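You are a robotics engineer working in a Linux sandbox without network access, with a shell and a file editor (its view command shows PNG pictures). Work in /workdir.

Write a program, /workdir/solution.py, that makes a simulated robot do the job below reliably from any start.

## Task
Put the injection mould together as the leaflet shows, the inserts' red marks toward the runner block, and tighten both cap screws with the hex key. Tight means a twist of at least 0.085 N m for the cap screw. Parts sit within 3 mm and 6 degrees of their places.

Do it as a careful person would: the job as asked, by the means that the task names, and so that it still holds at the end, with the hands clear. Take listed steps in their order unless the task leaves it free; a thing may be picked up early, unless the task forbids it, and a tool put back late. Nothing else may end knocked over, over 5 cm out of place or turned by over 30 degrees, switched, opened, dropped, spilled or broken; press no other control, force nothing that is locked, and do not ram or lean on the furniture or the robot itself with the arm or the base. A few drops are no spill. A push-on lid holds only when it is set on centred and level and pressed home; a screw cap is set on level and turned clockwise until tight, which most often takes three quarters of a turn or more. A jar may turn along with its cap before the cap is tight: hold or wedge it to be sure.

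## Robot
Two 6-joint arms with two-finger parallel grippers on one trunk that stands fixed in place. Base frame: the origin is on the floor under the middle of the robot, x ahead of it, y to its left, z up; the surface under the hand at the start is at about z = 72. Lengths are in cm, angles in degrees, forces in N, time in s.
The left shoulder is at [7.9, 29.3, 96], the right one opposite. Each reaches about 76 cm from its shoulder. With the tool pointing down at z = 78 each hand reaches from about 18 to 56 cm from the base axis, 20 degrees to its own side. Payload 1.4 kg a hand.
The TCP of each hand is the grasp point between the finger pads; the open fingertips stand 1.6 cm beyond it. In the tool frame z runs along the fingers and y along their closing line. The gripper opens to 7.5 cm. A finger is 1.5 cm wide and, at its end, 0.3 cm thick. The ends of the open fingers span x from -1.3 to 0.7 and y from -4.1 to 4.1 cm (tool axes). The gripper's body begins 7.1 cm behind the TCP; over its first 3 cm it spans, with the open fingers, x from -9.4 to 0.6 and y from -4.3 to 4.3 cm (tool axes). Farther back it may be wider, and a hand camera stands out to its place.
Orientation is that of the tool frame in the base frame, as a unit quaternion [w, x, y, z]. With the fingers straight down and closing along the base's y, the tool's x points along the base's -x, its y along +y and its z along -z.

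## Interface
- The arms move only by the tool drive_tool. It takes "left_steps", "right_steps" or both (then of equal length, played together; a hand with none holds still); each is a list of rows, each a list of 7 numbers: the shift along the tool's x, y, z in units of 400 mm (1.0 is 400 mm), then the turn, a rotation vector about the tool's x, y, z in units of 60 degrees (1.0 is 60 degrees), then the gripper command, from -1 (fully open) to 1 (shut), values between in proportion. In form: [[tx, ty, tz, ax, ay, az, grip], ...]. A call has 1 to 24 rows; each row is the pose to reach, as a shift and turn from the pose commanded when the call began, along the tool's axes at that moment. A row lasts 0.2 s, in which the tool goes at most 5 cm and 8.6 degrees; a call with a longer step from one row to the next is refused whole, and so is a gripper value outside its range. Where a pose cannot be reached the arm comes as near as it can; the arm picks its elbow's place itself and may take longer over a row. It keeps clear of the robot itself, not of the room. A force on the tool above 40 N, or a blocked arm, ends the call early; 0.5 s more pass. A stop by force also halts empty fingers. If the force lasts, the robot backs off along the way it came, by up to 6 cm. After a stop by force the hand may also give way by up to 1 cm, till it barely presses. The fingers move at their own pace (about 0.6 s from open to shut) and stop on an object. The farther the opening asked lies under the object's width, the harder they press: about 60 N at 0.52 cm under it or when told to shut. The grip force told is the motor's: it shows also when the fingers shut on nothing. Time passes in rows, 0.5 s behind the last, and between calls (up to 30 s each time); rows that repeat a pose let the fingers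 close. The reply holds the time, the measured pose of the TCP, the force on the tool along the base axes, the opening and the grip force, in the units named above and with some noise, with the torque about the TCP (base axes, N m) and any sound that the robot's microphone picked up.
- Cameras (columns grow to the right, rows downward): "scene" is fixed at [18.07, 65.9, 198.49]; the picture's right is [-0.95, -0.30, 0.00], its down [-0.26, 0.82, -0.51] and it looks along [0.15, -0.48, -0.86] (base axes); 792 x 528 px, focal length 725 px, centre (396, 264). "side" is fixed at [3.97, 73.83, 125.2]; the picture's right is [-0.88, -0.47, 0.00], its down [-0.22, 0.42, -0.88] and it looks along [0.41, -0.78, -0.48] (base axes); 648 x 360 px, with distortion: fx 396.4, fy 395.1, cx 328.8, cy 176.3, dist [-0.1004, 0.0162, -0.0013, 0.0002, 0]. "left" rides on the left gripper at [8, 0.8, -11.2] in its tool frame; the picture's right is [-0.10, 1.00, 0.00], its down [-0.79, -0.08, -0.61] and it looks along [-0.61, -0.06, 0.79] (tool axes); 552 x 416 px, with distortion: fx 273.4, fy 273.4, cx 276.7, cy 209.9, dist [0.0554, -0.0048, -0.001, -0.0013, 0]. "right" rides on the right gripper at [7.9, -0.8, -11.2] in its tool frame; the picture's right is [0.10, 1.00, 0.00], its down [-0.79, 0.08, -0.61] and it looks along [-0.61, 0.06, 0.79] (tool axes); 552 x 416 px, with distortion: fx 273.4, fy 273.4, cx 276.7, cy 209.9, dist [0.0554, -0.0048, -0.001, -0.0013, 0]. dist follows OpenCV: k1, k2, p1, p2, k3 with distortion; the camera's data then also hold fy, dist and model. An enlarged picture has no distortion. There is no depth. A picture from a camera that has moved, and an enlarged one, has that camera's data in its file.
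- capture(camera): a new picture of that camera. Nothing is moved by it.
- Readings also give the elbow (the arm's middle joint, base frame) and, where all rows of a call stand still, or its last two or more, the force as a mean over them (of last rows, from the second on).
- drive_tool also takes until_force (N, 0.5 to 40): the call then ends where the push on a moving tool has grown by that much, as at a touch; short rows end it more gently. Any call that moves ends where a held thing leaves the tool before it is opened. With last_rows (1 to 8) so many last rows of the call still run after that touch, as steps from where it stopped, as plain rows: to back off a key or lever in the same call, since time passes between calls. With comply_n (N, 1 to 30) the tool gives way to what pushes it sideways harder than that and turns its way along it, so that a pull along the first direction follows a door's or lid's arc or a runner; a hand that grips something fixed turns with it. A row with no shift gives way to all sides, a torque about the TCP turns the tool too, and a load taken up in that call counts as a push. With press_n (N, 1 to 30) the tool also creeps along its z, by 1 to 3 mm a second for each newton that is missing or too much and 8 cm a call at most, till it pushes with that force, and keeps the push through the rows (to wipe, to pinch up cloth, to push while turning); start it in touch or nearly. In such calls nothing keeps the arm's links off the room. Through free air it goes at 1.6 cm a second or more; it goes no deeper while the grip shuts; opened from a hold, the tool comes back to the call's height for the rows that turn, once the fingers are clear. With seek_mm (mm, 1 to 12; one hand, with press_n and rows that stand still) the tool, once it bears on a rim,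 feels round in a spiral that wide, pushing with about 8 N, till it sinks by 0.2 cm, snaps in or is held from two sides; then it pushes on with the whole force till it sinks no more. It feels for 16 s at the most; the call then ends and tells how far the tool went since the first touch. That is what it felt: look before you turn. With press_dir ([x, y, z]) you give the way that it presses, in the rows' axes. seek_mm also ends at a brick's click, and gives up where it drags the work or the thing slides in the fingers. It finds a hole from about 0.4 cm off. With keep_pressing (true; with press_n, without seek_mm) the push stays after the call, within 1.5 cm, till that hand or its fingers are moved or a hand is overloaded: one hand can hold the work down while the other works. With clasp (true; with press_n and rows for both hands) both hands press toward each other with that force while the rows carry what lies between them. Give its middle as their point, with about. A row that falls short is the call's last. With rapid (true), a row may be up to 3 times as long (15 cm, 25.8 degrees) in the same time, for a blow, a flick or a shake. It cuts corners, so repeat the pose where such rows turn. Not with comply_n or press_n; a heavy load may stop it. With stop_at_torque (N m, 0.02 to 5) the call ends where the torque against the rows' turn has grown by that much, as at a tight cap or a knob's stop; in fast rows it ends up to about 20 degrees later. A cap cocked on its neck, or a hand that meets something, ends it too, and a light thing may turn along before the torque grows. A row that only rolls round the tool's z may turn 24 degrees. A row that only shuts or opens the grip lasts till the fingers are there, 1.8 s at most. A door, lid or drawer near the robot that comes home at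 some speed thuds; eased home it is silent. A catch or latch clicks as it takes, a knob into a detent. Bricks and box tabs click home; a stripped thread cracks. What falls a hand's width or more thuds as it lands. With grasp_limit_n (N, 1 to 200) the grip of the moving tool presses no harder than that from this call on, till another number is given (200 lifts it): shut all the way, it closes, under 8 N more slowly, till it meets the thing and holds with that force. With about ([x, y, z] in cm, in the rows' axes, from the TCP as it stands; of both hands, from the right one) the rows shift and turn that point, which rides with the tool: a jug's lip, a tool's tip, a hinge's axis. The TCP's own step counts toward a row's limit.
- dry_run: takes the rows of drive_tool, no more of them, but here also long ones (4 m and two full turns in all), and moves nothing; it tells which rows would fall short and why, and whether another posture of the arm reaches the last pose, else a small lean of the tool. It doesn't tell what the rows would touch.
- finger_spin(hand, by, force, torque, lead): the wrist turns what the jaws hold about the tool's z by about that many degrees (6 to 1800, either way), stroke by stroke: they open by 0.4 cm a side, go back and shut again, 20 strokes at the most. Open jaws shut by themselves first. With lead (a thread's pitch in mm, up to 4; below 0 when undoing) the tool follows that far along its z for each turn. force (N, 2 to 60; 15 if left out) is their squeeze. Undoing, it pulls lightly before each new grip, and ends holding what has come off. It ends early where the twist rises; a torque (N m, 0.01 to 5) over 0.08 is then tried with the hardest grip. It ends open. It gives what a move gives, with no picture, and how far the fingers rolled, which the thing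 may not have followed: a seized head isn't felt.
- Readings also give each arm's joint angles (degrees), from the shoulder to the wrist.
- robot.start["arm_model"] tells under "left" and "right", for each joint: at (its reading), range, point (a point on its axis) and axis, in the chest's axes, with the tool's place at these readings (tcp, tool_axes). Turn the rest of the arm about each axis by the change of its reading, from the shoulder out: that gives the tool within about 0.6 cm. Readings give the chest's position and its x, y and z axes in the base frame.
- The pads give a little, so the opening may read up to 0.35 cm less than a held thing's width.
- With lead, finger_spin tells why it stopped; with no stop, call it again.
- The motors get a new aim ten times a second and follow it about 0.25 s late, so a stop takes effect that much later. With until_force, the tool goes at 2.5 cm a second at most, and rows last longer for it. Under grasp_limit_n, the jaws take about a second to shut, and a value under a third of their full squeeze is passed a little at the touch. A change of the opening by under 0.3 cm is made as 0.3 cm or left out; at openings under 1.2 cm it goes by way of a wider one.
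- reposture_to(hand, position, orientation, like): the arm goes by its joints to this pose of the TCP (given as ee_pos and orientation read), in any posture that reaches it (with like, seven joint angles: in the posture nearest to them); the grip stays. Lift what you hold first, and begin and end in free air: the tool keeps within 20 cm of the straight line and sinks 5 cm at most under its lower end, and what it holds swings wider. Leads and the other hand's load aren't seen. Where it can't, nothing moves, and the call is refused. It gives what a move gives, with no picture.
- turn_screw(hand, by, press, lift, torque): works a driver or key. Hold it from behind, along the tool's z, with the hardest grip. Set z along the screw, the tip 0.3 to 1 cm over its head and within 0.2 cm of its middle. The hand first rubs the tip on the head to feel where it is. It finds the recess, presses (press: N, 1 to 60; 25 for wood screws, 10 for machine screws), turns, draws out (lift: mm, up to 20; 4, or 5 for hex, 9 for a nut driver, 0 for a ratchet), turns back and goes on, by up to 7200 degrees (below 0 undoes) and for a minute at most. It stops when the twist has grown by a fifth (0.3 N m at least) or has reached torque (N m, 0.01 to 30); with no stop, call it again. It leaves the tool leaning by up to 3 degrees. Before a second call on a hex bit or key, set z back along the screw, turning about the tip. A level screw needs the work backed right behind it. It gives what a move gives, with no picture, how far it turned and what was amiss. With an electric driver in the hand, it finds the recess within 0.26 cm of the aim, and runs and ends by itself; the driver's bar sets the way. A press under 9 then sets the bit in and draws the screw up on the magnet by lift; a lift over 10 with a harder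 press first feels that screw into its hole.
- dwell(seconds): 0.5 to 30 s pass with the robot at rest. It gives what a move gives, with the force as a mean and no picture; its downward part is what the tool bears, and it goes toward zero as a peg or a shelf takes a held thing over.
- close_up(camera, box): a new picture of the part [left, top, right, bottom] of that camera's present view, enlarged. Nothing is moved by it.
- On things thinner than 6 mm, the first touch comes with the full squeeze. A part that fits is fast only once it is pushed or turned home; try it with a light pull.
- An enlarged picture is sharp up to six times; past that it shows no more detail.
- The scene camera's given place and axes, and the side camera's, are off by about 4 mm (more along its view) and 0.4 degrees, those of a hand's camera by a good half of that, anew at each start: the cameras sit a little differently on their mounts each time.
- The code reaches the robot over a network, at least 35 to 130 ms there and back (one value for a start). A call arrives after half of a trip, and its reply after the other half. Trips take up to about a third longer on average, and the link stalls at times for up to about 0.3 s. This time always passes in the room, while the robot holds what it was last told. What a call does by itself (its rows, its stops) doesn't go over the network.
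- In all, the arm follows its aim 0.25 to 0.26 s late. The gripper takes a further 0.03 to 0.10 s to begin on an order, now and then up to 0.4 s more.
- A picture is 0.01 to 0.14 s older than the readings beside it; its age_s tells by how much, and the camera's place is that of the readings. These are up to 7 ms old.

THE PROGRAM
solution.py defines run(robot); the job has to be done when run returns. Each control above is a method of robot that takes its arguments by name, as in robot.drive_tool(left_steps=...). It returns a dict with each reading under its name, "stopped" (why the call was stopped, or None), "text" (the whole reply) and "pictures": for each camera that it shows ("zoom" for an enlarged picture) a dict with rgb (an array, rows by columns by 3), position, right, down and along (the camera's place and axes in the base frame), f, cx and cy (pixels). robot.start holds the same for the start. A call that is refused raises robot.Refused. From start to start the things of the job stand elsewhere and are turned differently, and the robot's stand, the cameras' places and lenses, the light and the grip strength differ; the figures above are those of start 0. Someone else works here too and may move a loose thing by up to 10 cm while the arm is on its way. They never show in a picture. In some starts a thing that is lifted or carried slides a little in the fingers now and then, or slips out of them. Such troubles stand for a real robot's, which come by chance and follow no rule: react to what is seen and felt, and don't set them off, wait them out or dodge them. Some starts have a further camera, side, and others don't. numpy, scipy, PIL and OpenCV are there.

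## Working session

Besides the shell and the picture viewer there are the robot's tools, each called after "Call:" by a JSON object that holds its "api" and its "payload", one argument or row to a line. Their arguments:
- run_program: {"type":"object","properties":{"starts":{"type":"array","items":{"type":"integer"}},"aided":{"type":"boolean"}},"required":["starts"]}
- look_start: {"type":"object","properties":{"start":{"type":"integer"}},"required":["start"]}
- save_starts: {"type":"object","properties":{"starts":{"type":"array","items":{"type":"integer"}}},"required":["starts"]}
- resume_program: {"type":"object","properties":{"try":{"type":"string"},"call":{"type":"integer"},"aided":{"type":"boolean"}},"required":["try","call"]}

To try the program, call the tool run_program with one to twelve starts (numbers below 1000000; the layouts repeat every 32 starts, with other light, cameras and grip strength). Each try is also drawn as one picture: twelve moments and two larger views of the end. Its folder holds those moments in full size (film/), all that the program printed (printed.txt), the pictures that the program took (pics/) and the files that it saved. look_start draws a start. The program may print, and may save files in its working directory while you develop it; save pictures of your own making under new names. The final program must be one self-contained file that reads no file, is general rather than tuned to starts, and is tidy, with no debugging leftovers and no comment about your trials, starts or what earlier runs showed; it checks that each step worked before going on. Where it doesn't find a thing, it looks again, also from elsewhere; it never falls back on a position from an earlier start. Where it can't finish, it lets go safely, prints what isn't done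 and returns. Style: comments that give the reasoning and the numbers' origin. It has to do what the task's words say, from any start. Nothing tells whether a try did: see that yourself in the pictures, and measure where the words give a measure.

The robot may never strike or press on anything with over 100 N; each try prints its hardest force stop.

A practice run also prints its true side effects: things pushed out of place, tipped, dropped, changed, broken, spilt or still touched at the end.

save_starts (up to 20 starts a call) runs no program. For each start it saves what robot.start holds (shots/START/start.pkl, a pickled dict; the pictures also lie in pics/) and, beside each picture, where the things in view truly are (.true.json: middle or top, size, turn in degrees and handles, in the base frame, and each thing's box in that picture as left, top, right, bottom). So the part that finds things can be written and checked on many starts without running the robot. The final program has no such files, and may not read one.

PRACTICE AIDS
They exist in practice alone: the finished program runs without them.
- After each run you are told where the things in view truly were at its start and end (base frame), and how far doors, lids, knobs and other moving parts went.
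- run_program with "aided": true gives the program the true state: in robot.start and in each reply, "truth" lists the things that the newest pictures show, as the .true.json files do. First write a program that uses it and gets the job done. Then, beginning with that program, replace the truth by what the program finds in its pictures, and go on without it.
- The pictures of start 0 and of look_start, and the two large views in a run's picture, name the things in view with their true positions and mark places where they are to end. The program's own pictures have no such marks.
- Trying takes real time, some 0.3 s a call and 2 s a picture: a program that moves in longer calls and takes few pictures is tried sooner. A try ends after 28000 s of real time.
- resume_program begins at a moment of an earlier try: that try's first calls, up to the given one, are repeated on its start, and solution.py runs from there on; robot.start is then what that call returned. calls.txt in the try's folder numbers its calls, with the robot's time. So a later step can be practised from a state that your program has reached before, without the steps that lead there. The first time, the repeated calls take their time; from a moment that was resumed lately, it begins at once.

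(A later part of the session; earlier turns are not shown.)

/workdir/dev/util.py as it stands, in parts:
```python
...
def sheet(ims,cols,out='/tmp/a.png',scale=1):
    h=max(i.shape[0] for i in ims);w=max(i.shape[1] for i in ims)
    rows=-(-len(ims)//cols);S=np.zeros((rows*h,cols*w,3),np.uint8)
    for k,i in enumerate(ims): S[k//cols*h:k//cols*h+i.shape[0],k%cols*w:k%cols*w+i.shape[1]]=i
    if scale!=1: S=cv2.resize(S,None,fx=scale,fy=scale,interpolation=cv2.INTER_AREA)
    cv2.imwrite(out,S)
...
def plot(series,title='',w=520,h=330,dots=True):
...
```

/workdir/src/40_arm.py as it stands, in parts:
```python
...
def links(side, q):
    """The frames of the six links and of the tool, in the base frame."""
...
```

View /tmp/a.png

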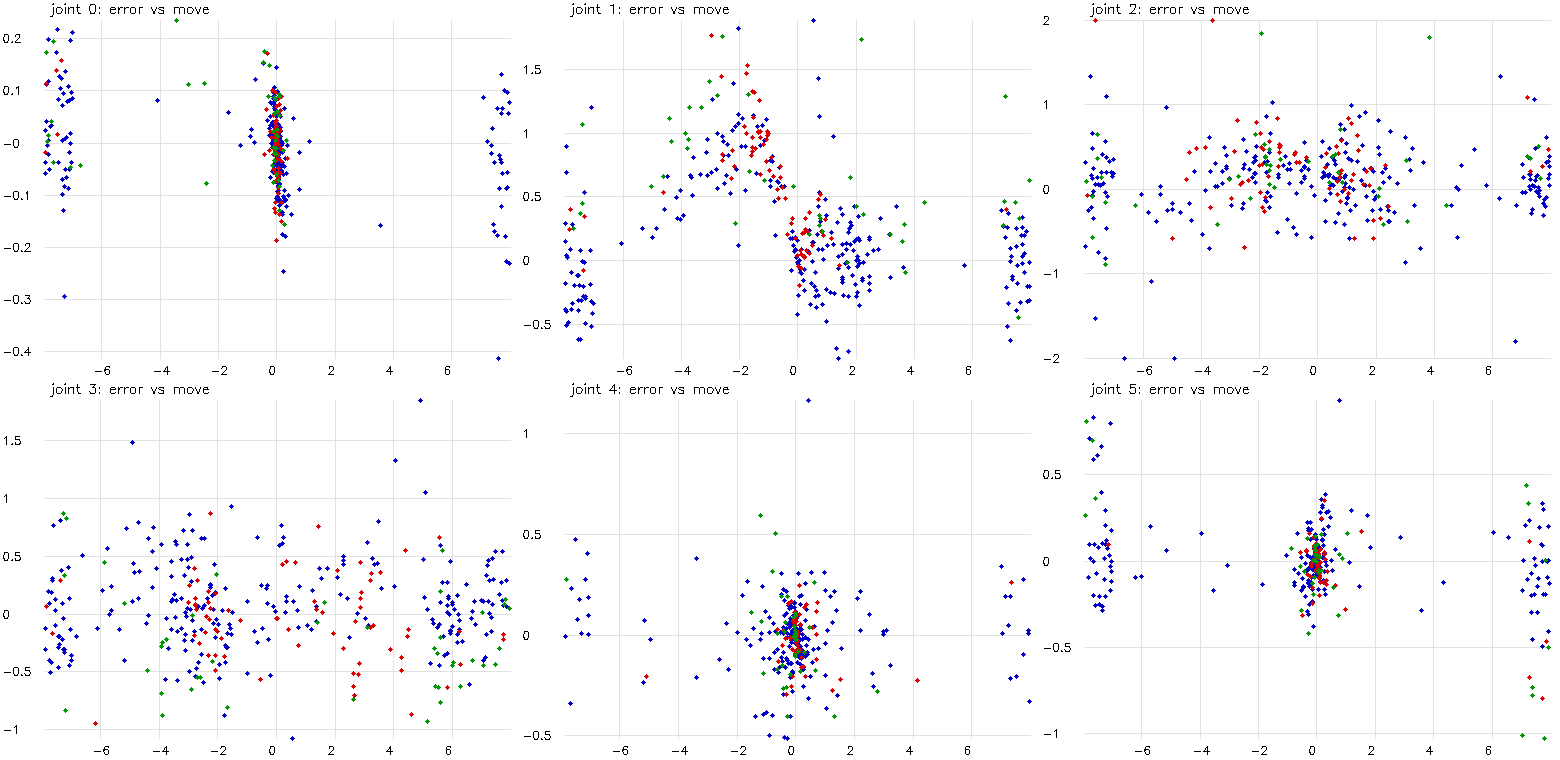

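```bash
cd /workdir && cat > dev/lag2.py <<'E'
from lib import *
import sys
M=[m for r in sys.argv[1:] for f in glob.glob(f'/workdir/runs/{r}_start*/moves.pkl') for m in pickle.load(open(f,'rb'))]
def robust(A,y):
    w=np.ones(len(y))
    for _ in range(10):
        c=np.linalg.lstsq(A*w[:,None],y*w,rcond=None)[0];r=y-A@c;w=1/np.sqrt(1+(r/.4)**2)
    return c,1.48*np.median(np.abs(r))
ims=[]
for j in (1,2,3,4,5):
  S=[]
  for s in(-1,1):
    L=[m for m in M if len(m[3])<12 and (m[3][-1][j]-m[2][j])*s>(1.3 if j<4 else .3) and np.abs(m[4]-m[3][-1]).max()<2.5]
    if len(L)<8: continue
    lever=[]
    for m in L:
        F=links(1,m[4]);c=(F[3][:3,3]+F[4][:3,3]+F[6][:3,3])/3 if j<3 else F[6][:3,3];lever.append(np.cross(F[j][:3,JOINT_AXES[j]],c-F[j][:3,3])[2]*-1)
    lever=np.array(lever);e=np.array([m[4][j]-m[3][-1][j] for m in L]);d=np.array([abs(m[3][-1][j]-m[2][j]) for m in L]);sag=np.array([m[5][j] if np.ndim(m[5]) else 0 for m in L])
    c,sd=robust(np.c_[np.ones(len(L)),(lever-lever.mean())/10,sag,np.minimum(d,6)-3],e)
    print(j,s,len(L),'lever',lever.mean().round(1),'const,lever/10,sag,len',c,'sd',round(sd,2),'raw',e.std().round(2));S.append((lever,e,1))
  if S: ims.append(plot(S,f'joint {j} vs lever'))
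sheet(ims,3)
E
./p dev/lag2.py 013
```

```text
1 -1 90 lever 43.1 const,lever/10,sag,len [ 0.68  0.39 -0.9  -0.02] sd 0.18 raw 0.42
1 1 70 lever 42.2 const,lever/10,sag,len [-0.03 -0.25 -0.51 -0.03] sd 0.13 raw 0.33
2 -1 112 lever 23.8 const,lever/10,sag,len [ 0.11  0.19 -0.38 -0.13] sd 0.31 raw 0.56
2 1 70 lever 24.4 const,lever/10,sag,len [ 0.08  0.18  0.41 -0.05] sd 0.42 raw 0.51
3 -1 139 lever -0.5 const,lever/10,sag,len [ 0.07  0.38 -1.59  0.08] sd 0.28 raw 0.41
3 1 111 lever -1.0 const,lever/10,sag,len [ 0.1   0.13 -1.56 -0.05] sd 0.25 raw 0.41
4 -1 39 lever 0.4 const,lever/10,sag,len [ 0.27 -0.08 -0.25  0.12] sd 0.17 raw 0.16
4 1 32 lever -1.9 const,lever/10,sag,len [-0.    0.29 -0.16  0.  ] sd 0.17 raw 0.17
5 -1 35 lever 0.0 const,lever/10,sag,len [0.06 1.86 3.25 0.04] sd 0.12 raw 0.15
5 1 31 lever 0.0 const,lever/10,sag,len [-0.12  1.66 10.61 -0.07] sd 0.2 raw 0.22
```

```bash
cd /workdir && cat > dev/lag3.py <<'E'
from lib import *
import sys
M=[m for r in sys.argv[1:] for f in glob.glob(f'/workdir/runs/{r}_start*/moves.pkl') for m in pickle.load(open(f,'rb'))]
def robust(A,y):
    w=np.ones(len(y))
    for _ in range(10):
        c=np.linalg.lstsq(A*w[:,None],y*w,rcond=None)[0];r=y-A@c;w=1/np.sqrt(1+(r/.4)**2)
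    return c,1.48*np.median(np.abs(r))
SOFT=np.array([.72,.72,.72,5.7,5.7,5.7])
W={'runner block':1.8,'cavity insert':3.2,'guide pillar':.5,'mould plate':11.5,'locating ring':1.05,'sprue bush':.6}
def give(q,masses):
    F=links(1,q);g=np.zeros(6)
    for link,place,w in masses:
        p=at(F[link],place)
        for j in range(min(link+1,6)): g[j]-=w*np.cross(F[j][:3,JOINT_AXES[j]],p-F[j][:3,3])[2]/100*SOFT[j]
    return g
OWN=[(2,(8,0,4),10),(3,(2,0,-4),4),(6,(-3,0,-12),9)]
for j in (1,2,3,4,5):
    L=[m for m in M if len(m[3])<12 and abs(m[3][-1][j]-m[2][j])>(1.3 if j<4 else .3) and np.abs(m[4]-m[3][-1]).max()<2.5]
    s=np.array([np.sign(m[3][-1][j]-m[2][j]) for m in L]);own=np.array([give(m[4],OWN)[j] for m in L]);held=np.array([give(m[4],[(6,(0,0,1.8),W.get(m[1],0))])[j] for m in L])
    ff=np.array([m[6][j] if len(m)>6 else s_*FRICTION[j]+(m[5][j] if np.ndim(m[5]) else 0) for m,s_ in zip(L,s)])
    need=ff-np.array([m[4][j]-m[3][-1][j] for m in L])
    c,sd=robust(np.c_[s,s*np.abs(own+held),-own,-held],need);print(j,len(L),'F0,load,own,held',c.round(3),'sd',round(sd,2),'own range',own.min().round(1),own.max().round(1))
E
./p dev/lag3.py 013
```

```text
1 160 F0,load,own,held [0.63 0.21 0.05 0.96] sd 0.19 own range 2.6 7.4
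2 182 F0,load,own,held [ 1.1  -0.01  0.03  0.76] sd 0.4 own range 2.0 3.4
3 250 F0,load,own,held [1.51 0.06 0.07 0.77] sd 0.29 own range -2.0 3.5
4 71 F0,load,own,held [1.15 0.15 0.01 0.52] sd 0.16 own range -1.1 1.2
5 66 F0,load,own,held [ 1.06 -2.15  1.22  1.41] sd 0.17 own range -0.0 0.0
```

```bash
cd /workdir && ls && wc -l src/*.py dev/*.py && cat src/00_head.py src/10_geometry.py
```

```text
dev
p
pics
runs
shots
solution.py
src
start0
     8 src/00_head.py
   223 src/10_geometry.py
   145 src/20_shapes.py
   104 src/25_kinds.py
   214 src/30_vision.py
   245 src/40_arm.py
    89 src/45_room.py
    99 src/47_plan.py
   105 src/50_bench.py
   168 src/60_handling.py
    22 dev/c1.py
    34 dev/c2.py
    26 dev/c3.py
     9 dev/c4.py
    35 dev/exp.py
    17 dev/fk0.py
    51 dev/kin.py
    15 dev/lag.py
    22 dev/lag2.py
    23 dev/lag3.py
    23 dev/lib.py
    15 dev/m1.py
    29 dev/m2.py
    30 dev/m3.py
    27 dev/m4.py
    26 dev/m5.py
    57 dev/par.py
    74 dev/rec.py
     9 dev/sh.py
    24 dev/t_plan.py
    47 dev/util.py
  2015 total
"""Puts the injection mould together and tightens its two cap screws."""
import functools
import itertools

import cv2
import numpy as np
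from scipy.spatial import ConvexHull
from scipy.spatial.transform import Rotation
# ---------------------------------------------------------------- geometry
# Lengths are in cm and angles in degrees. A pose is a 4 x 4 matrix; a twist
# is a shift and a rotation vector, six numbers.

RAD = np.pi / 180
X, Y, Z = np.eye(3)
DOWN = np.diag([-1.0, 1.0, -1.0])   # fingers down, camera toward the robot


def norm(v):
    return float(np.linalg.norm(v))


def unit(v):
    v = np.asarray(v, float)
    return v / (np.linalg.norm(v, axis=-1, keepdims=True) + 1e-12)


def rot(vector):
    return cv2.Rodrigues(np.asarray(vector, float) * RAD)[0]


def rotvec(R):
    skew = np.array([R[2, 1] - R[1, 2], R[0, 2] - R[2, 0], R[1, 0] - R[0, 1]]) / 2
    angle = np.arctan2(norm(skew), (np.trace(R) - 1) / 2)
    return unit(skew) * angle / RAD if angle < 3 else Rotation.from_matrix(R).as_rotvec() / RAD


def pose(R=None, p=(0, 0, 0)):
    T = np.eye(4)
    T[:3, 3] = p
    if R is not None:
        T[:3, :3] = R
    return T


def shift(*p):
    return pose(None, p if len(p) == 3 else p[0])


def turn(vector):
    return pose(rot(vector))


def inv(T):
    return pose(T[:3, :3].T, -T[:3, :3].T @ T[:3, 3])


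def at(T, points):
    return np.asarray(points, float) @ T[:3, :3].T + T[:3, 3]


def from_twist(v):
    return pose(rot(v[3:]), v[:3])


def twist(T):
    return np.r_[T[:3, 3], rotvec(T[:3, :3])]


def carried(covariance, T):
    """The covariance of a twist in one frame, in another frame in which that one lies at T."""
    A = np.kron(np.eye(2), T[:3, :3])
    A[:3, 3:] = np.cross(T[:3, 3], T[:3, :3].T).T * RAD
    return A @ covariance @ A.T


def spread(*sigmas):
    return np.diag(np.array(sigmas, float) ** 2)


def angle_between(a, b):
    return float(np.arctan2(norm(np.cross(a, b)), np.dot(a, b)) / RAD)


def swing(a, b):
    """The least rotation that takes direction a to direction b."""
    axis = np.cross(a, b)
    if norm(axis) < 1e-9:
        axis = np.cross(a, X if abs(a[0]) < 0.9 else Y)
    return rot(unit(axis) * angle_between(a, b))


def turn_about(point, R):
    return pose(R, point - R @ point)


def heading(v):
    return float(np.arctan2(v[1], v[0]) / RAD)


def wrap(angle, period=360):
    return (angle + period / 2) % period - period / 2


def weights(*sigmas):
    return np.diag(1 / np.array(sigmas, float) ** 2)


def circle(radius, z=0.0, centre=(0, 0), n=12):
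    a = np.arange(n) * 2 * np.pi / n
    return np.c_[centre[0] + radius * np.cos(a), centre[1] + radius * np.sin(a), np.full(n, z)]


class Solid:
    """A convex body, kept as its faces (outward normal, offset) and a ball that holds it."""

    def __init__(self, corners):
        self.corners = np.asarray(corners, float)
        self.faces = np.unique(ConvexHull(self.corners).equations.round(5), axis=0)
        self.centre = (self.corners.min(0) + self.corners.max(0)) / 2
        self.radius = np.linalg.norm(self.corners - self.centre, axis=1).max()

    def clearance(self, points):
        """Distance of each point from the body (too small off its edges), below 0 inside."""
        return (points @ self.faces[:, :3].T + self.faces[:, 3]).max(-1)

    def hides(self, points, eye, margin):
        a = points @ self.faces[:, :3].T + self.faces[:, 3] - margin
        b = self.faces[:, :3] @ eye + self.faces[:, 3] - margin
        t = a / np.where(np.abs(a - b) < 1e-9, 1e-9, a - b)
        enter = np.where((a > 0) & (b <= 0), t, 0).max(1)
        leave = np.where((a <= 0) & (b > 0), t, 1).min(1)
        return (enter < leave) & ~((a > 0) & (b > 0)).any(1)


def box(x, y, z):
    return Solid(list(itertools.product(x, y, z)))


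class Crowd:
    """Many solids at their poses, for measuring many points' distances from them at once."""

    def __init__(self, placed):
        faces = [solid.faces @ inv(T) for solid, T in placed]
        self.firsts = np.cumsum([0] + [len(f) for f in faces[:-1]])
        self.faces = np.concatenate(faces).astype(np.float32)

    def clearance(self, points):
        beyond = self.faces[:, :3] @ points.T.astype(np.float32) + self.faces[:, 3:]
        return np.maximum.reduceat(beyond, self.firsts).min(0)


class Shape:
    """What a camera can see of a thing: sample points along its edges, the sides
    of its round parts, and the solids that hide other things or are in a hand's way.

    An edge point has a tangent, an outward direction, and a shade: 1 where the
    inner side is known to be the darker, -1 the lighter, 0 where light decides.
    """

    def __init__(self):
        self.edges = np.zeros((0, 11))
        self.rods = []
        self.solids = []

    def add(self, points, tangents, outward, shade, step):
        n = len(points)
        self.edges = np.r_[self.edges, np.c_[points, np.broadcast_to(tangents, (n, 3)),
                                             np.broadcast_to(outward, (n, 3)),
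                                             np.full(n, shade), np.full(n, step)]]
        return self

    def line(self, a, b, outward, shade=0):
        a, b = np.asarray(a, float), np.asarray(b, float)
        n = max(2, int(norm(b - a) / 0.07))
        points = a + np.outer((np.arange(n) + 1) / (n + 1), b - a)
        return self.add(points, unit(b - a), outward, shade, norm(b - a) / n)

    def outline(self, corners, shade=0):
        corners = np.asarray(corners, float)
        for a, b in zip(corners, np.roll(corners, -1, 0)):
            away, along = (a + b) / 2 - corners.mean(0), unit(b - a)
            self.line(a, b, unit(away - along * (away @ along)), shade)
        return self

    def rectangle(self, x, y, z, shade=0):
        return self.outline([(x[0], y[0], z), (x[1], y[0], z), (x[1], y[1], z), (x[0], y[1], z)], shade)

    def rim(self, radius, z, centre=(0, 0), shade=1):
        n = int(np.clip(radius * 110, 24, 120))
        outward = circle(1.0, n=n)
        return self.add(circle(radius, z, centre, n), np.cross(Z, outward), outward, shade,
                        2 * np.pi * radius / n)

    def block(self, x, y, z, all_edges=False, solid=True, shade=0):
        self.rectangle(x, y, z[1], shade)
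        if all_edges:
            self.rectangle(x, y, z[0])
            for a, b in itertools.product(x, y):
                self.line((a, b, z[0]), (a, b, z[1]), unit([a - np.mean(x), b - np.mean(y), 0]))
        if solid:
            self.solids.append(box(x, y, z))
        return self

    def rod(self, radius, a, b, shade=0, solid=True):
        a, b = np.asarray(a, float), np.asarray(b, float)
        self.rods.append((radius, a, b, shade))
        if solid:
            section = circle(radius) @ swing(Z, unit(b - a)).T
            self.solids.append(Solid(np.r_[section + a, section + b]))
        return self

    def seen_from(self, eye):
        """All edge points, with the outlines that the round parts show to this eye."""
        sides = Shape()
        for radius, a, b, shade in self.rods:
            axis = unit(b - a)
            toward = eye - a - axis * ((eye - a) @ axis)
            c = radius / max(norm(toward), radius * 1.01)
            for side in (-1, 1):
                outward = c * unit(toward) + side * np.sqrt(1 - c * c) * np.cross(axis, unit(toward))
                sides.line(a + radius * outward, b + radius * outward, outward, shade)
        return np.r_[self.edges, sides.edges]


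class Body:
    """A shape at a pose. It hides what lies behind it or within the margin of its outline."""

    def __init__(self, shape, T, margin=0.08):
        self.shape, self.T, self.margin = shape, T, margin
        self.seen = 0          # edge points that were in view in the last fit
        self.match = 0.0       # the share of them that lay on an edge of the picture
```

```bash
cd /workdir && cat src/20_shapes.py src/25_kinds.py
```

```text
# ---------------------------------------------------------------- the things
# The station's frame has its origin on the mat under the middle of the bolster, y along
# the bolster (to the robot's left) and z up. Sizes were measured in enlarged pictures.
# A part's own frame has its origin in the middle of the face that goes down in the mould.

TABLE = -0.8                 # the mat is this thick
MAT_X, MAT_Y = (-16.0, 16.9), (-43.0, 43.0)
BOLSTER_TOP, POCKET_FLOOR, INSERT_TOP, PLATE_TOP = 2.8, 1.6, 4.0, 5.4
PILLAR_HOLES = [(x, y) for x in (1.6, -1.6) for y in (-9.0, 9.0)]
CORE_HOLES = [(x, y) for x in (0.85, -0.85) for y in (-4.3, 4.3)]
SCREW_HOLES = [(0.0, -7.0), (0.0, 7.0)]
PIN_RACK_HOLES = [(2.0, 25.1 + 3.6 * k) for k in range(5)]
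PILLAR_RACK_HOLES = [(9.5, 25.5 + 4.5 * k) for k in range(4)]
SCREW_RACK_HOLES = [(-7.5, -22.17), (-7.5, -26.0)]
PIN_RACK_TOP, PILLAR_RACK_TOP, SCREW_RACK_TOP = 1.4, 2.18, 2.56
HOLE_FLOOR = 0.4             # of the holes in the racks and in the bolster


def span(half, middle=0.0):
    return middle - half, middle + half


def mat_shape():
    shape = Shape().block(MAT_X, MAT_Y, (TABLE, 0), all_edges=True)
    shape.solids.append(box(span(60), span(90), (TABLE - 5, TABLE)))
    return shape


def racks_shape():
    shape = Shape()
    for x, y, top in [((0.7, 3.3), (23.3, 41.3), PIN_RACK_TOP), ((8.0, 11.0), (23.5, 41.0), PILLAR_RACK_TOP),
                      ((-9.1, -5.9), (-32.7, -20.36), SCREW_RACK_TOP),
                      ((-1.65, 3.55), (-34.52, -32.52), 1.32), ((-1.65, 0.73), (-27.0, -26.0), 1.32)]:
        shape.block(x, y, (0, top), all_edges=True, shade=-1)
    for centre in PIN_RACK_HOLES:
        shape.rim(0.455, PIN_RACK_TOP, centre)
    for centre in SCREW_RACK_HOLES:
        shape.rim(0.35, SCREW_RACK_TOP, centre)
    return shape


def bolster_shape():
    shape = Shape().block(span(4.5), span(11.5), (0, BOLSTER_TOP), all_edges=True, solid=False)
    for centre in PILLAR_HOLES:
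        shape.rim(0.615, BOLSTER_TOP, centre)
    for centre in SCREW_HOLES:
        shape.rim(0.3, BOLSTER_TOP, centre)
    for y in (span(2.14, -3.6), span(1.14), span(2.14, 3.6)):
        shape.rectangle(span(2.14), y, BOLSTER_TOP)
    shape.rim(0.415, POCKET_FLOOR)
    # The floor, and the walls round and between the pockets.
    shape.solids += [box(span(4.5), span(11.5), (0, POCKET_FLOOR))]
    for side in (-1, 1):
        for x, y in [((2.14 * side, 4.5 * side), span(11.5)), (span(2.14), (5.74 * side, 11.5 * side)),
                     (span(2.14), (1.14 * side, 1.46 * side))]:
            shape.solids.append(box(x, y, (POCKET_FLOOR, BOLSTER_TOP)))
    return shape


def pin_shape(radius, length, chamfer, shade):
    shape = Shape().rod(radius, (0, 0, chamfer), (0, 0, length - chamfer), shade)
    for z, inward in ((0, chamfer), (length, -chamfer)):
        shape.rim(radius - chamfer, z, shade=0).rim(radius, z + inward, shade=0)
    return shape


def insert_shape():
    """The red marks lie on the side toward -x."""
    shape = Shape().block(span(2.1), span(2.1), (0, 2.4), all_edges=True)
    for side in (-1, 1):
        shape.rim(0.42, 2.2, (0.7, 0.85 * side), shade=0)
        shape.rectangle((-2.07, -1.72), (0.4 * side, 1.6 * side), 2.4)
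    shape.solids = [box(span(2.1), span(2.1), (0, 2.2)), box((-2.1, -1.7), span(2.1), (0, 2.4))]
    return shape


def runner_shape():
    shape = Shape().block(span(1.1), span(2.1), (0, 2.4), all_edges=True)
    return shape.rim(0.48, 2.4).rim(0.48, 0)


def plate_shape():
    shape = Shape().block(span(2.8), span(10.5), (0, 1.4), all_edges=True)
    for radius, centres in ((0.65, PILLAR_HOLES), (0.475, CORE_HOLES), (0.335, SCREW_HOLES), (0.615, [(0, 0)])):
        for centre in centres:
            shape.rim(radius, 1.4, centre, shade=0)
    return shape


def screw_shape():
    shape = Shape().rod(0.28, (0, 0, 0.1), (0, 0, 3.1), 1).rod(0.5, (0, 0, 3.1), (0, 0, 3.66), 1)
    return shape.rim(0.22, 0).rim(0.5, 3.1).rim(0.47, 3.7)


def bush_shape():
    shape = Shape().rod(0.6, (0, 0, 0.1), (0, 0, 1.4)).rod(1.3, (0, 0, 1.4), (0, 0, 2.68))
    for radius, z in ((0.5, 0), (1.3, 1.4), (1.3, 2.68), (1.18, 2.8), (0.67, 2.8)):
        shape.rim(radius, z, shade=0)
    return shape


def ring_shape():
    shape = Shape().rod(2.4, (0, 0, 0), (0, 0, 1.1), 1, solid=False)
    shape.rim(2.4, 0).rim(2.4, 1.1).rim(1.33, 0, shade=-1).rim(1.33, 1.1, shade=0)
    inner, outer = circle(1.36), circle(2.4)
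    for k in range(12):
        wedge = np.r_[inner[[k - 1, k]], outer[[k - 1, k]]]
        shape.solids.append(Solid(np.r_[wedge, wedge + 1.1 * Z]))
    return shape


KEY_LENGTH, KEY_ARM = 9.26, 3.34      # to the middle of the bend, from either end


def key_shape():
    """The long arm stands on the origin; the short one points along +x."""
    shape = Shape().rod(0.27, (0, 0, 0), (0, 0, KEY_LENGTH - 0.7), 1)
    shape.rod(0.27, (0.7, 0, KEY_LENGTH), (KEY_ARM, 0, KEY_LENGTH), 1).rim(0.27, 0)
    section = circle(0.27, n=6)[:, [2, 1, 0]] + (KEY_ARM, 0, KEY_LENGTH)
    shape.outline(section, 1).solids.append(box((-0.2, 0.7), span(0.25), (KEY_LENGTH - 0.7, KEY_LENGTH + 0.2)))
    return shape


# One finger in the tool's axes: (x, z) round its face, and its thickness there.
FINGER_TIP = [(0.6, 1.6, 0.3), (-0.5, 1.6, 0.3), (-1.4, 0.7, 0.45), (-2.66, -1.13, 0.77), (0.6, -1.13, 0.77)]
FINGER_ROOT = [(0.6, -1.13, 0.77), (-2.66, -1.13, 0.77), (-5.1, -3.5, 1.75), (-7, -4.5, 2.2), (0.6, -6.1, 2.9), (-7, -6.1, 2.4)]


@functools.lru_cache(None)
def hand_shape(opening):
    """The fingers at an opening, and the gripper's body as far as the hand's camera sees it."""
    shape = Shape()
    for side in (-1, 1):
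        def point(x, z, thickness=0.0):
            return x, side * (opening / 2 + thickness), z
        for piece in (FINGER_TIP, FINGER_ROOT):
            shape.solids.append(Solid([point(*p) for p in piece] + [point(*p[:2]) for p in piece]))
        outer = [point(0.58, 1.4, 0.33), point(0.6, -1.13, 0.77), point(0.6, -3.5, 1.75)]
        inner = [point(0.4, 1.61), point(-0.5, 1.61), point(-1.39, 0.7), point(-3.05, -1.7)]
        for points, outward in ((outer, side * Y), (inner, -side * Y)):
                shape.line(a, b, outward, 1)
        shape.line(point(0.58, 1.6, 0.03), point(0.58, 1.6, 0.2), Z, 1)
    shape.solids += [box((-9.4, 0.9), span(5.5), (-10, -5.3))]
    return shape
# ---------------------------------------------------------------- how each kind is held and laid down

class Grasp:
    """A tool pose G in a part's frame: the point `pad` of the tool meets the part's axis at
    `height`. A lean above 0 lowers the gripper's body, one below 0 its camera. Cost weighs
    the grasp in a plan, and `mould` is what is added for fitting the part with it."""

    def __init__(self, width, height, pad=(0, 0, 1.1), yaw=0, lean=0, cost=0.0, mould=None, about=np.eye(4)):
        self.G = about @ pose(rot(yaw * Z) @ rot(lean * Y) @ DOWN, height * Z) @ inv(shift(pad))
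        self.width, self.cost = width, cost
        self.mould = (lean / 14) ** 2 if mould is None else mould


NEVER = 1e3


class Kind:
    """Turns are the moves that leave the part as it was; rests the ways in which it can be laid down."""

    def __init__(self, name, shape, turns, grasps, rests=(np.eye(4),), weight=0.0):
        self.name, self.shape, self.grasps, self.rests, self.weight = name, shape, grasps, rests, weight
        self.turns = np.array(turns)
        self.round = len(turns) > 4
        corners = np.concatenate([s.corners for s in shape.solids])
        self.points = np.r_[corners[::1 + len(corners) // 50], shape.edges[::30, :3]]
        self.middle = (corners.min(0) + corners.max(0)) / 2
        self.radius = np.linalg.norm(corners - self.middle, axis=1).max()


def about_axis(count):
    return [turn(360 * k / count * Z) for k in range(count)]


def lying(radius, length, slope=0.0):
    """A rod laid down, its foot toward +x."""
    return shift(0, 0, radius) @ turn((slope - 90) * Y) @ shift(0, 0, -length / 2)


def rod_grasps(radius, length, top):
    """Top is the height at which a rod is held that is to be stood up. The hand can lean 50
    degrees toward the camera's side and 40 the other way before it meets the table: together a
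    quarter turn. The fingers' front corners then reach to 0.1 cm over the table."""
    width, reach = 2 * radius, radius - 0.1
    corner = (0.6 - 0.77 * reach, 0, 1.6 - 0.64 * reach)
    return [Grasp(width, top, corner, lean=40, cost=1, mould=4)] + \
           [Grasp(width, length * 0.6 if top > 3 else length / 2, (0, 0, 1.6 - reach), lean=lean, mould=NEVER) for lean in (90, -90)]


def pin_kind(name, radius, length, chamfer, shade, depth):
    """Depth is how far the fingers reach down a pin that stands."""
    standing = [Grasp(2 * radius, length - depth + 0.5, lean=lean) for lean in (0, 12, 25, -15, -30, -45)]
    flip = turn_about(length / 2 * Z, rot(180 * Y))
    return Kind(name, pin_shape(radius, length, chamfer, shade), about_axis(24) + [flip @ S for S in about_axis(24)],
                standing + rod_grasps(radius, length, length - 0.45), [np.eye(4), lying(radius, length)])


def block_grasps(widths, yaws, mould=0.0):
    """From above, with the fingertips clear of the bolster when the block is home; and
    slantwise over an edge, to turn it over."""
    grasps = [Grasp(widths[yaw // 90 % 2], 1.9, yaw=yaw, lean=lean, mould=(lean / 10) ** 2 + mould * (yaw // 90 % 2))
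              for yaw in yaws for lean in (0, 15, -15, -30)]
    for yaw, lean in itertools.product(yaws, (40, 130, -140, -50)):
        across = widths[1 - yaw // 90 % 2] / 2
        edge = np.sign(np.sin(lean * RAD)) * (across - 0.6), 0, 1.2 + 0.6 * np.sign(np.cos(lean * RAD))
        grasps.append(Grasp(widths[yaw // 90 % 2], 0, lean=lean, cost=1, mould=NEVER, about=turn(yaw * Z) @ shift(edge)))
    return grasps


def block_rests(half_x):
    on_side = [shift(0, 0, half_x) @ turn(90 * way * Y) @ shift(0, 0, -1.2) for way in (1, -1)]
    return [np.eye(4)] + on_side


LEANS = (0, 15, -15, -28, -40)
BRASS = pin_kind("brass sprue pin", 0.4, 3.4, 0.1, 0, 1.0)
CORE = pin_kind("core pin", 0.4, 2.6, 0.1, 1, 1.0)
PILLAR = pin_kind("guide pillar", 0.6, 5.6, 0.12, 0, 1.8)
RUNNER = Kind("runner block", runner_shape(), about_axis(2), block_grasps((4.2, 2.2), (0, 90)), block_rests(1.1), 1.0)
# In the mould the runner block leaves no room for a finger on the red side.
INSERT = Kind("cavity insert", insert_shape(), about_axis(1), block_grasps((4.2, 4.2), (0, 90, 180, 270), NEVER),
              block_rests(2.1), 2.0)
PLATE = Kind("mould plate", plate_shape(), about_axis(2),
             [Grasp(5.6, 0.75 + abs(lean) / 200, yaw=90, lean=lean) for lean in LEANS], weight=4.0)
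SCREW = Kind("cap screw", screw_shape(), about_axis(24),
             rod_grasps(0.5, 3.7, 3.4) + [Grasp(1.0, 3.4, (0, 0, 1.35), lean=lean) for lean in (0, 15, -15)],
             [lying(0.39, 3.7, -4)])
BUSH = Kind("sprue bush", bush_shape(), about_axis(24), [Grasp(2.6, 2.2, lean=lean) for lean in LEANS], [], 0.4)
RING = Kind("locating ring", ring_shape(), about_axis(24),
            [Grasp(4.8, 0.7 + abs(lean) / 200, lean=lean) for lean in LEANS], weight=0.7)


class Part(Body):
    """T is None while it isn't known where the part is; doubt is T's covariance."""

    def __init__(self, kind, T=None):
        super().__init__(kind.shape, T)
        self.kind, self.doubt = kind, spread(0.1, 0.1, 0.05, 1, 1, 1)
        self.fitted = False

    def middle(self):
        return at(self.T, self.kind.middle)

    def points(self):
        return at(self.T, self.kind.points)
```

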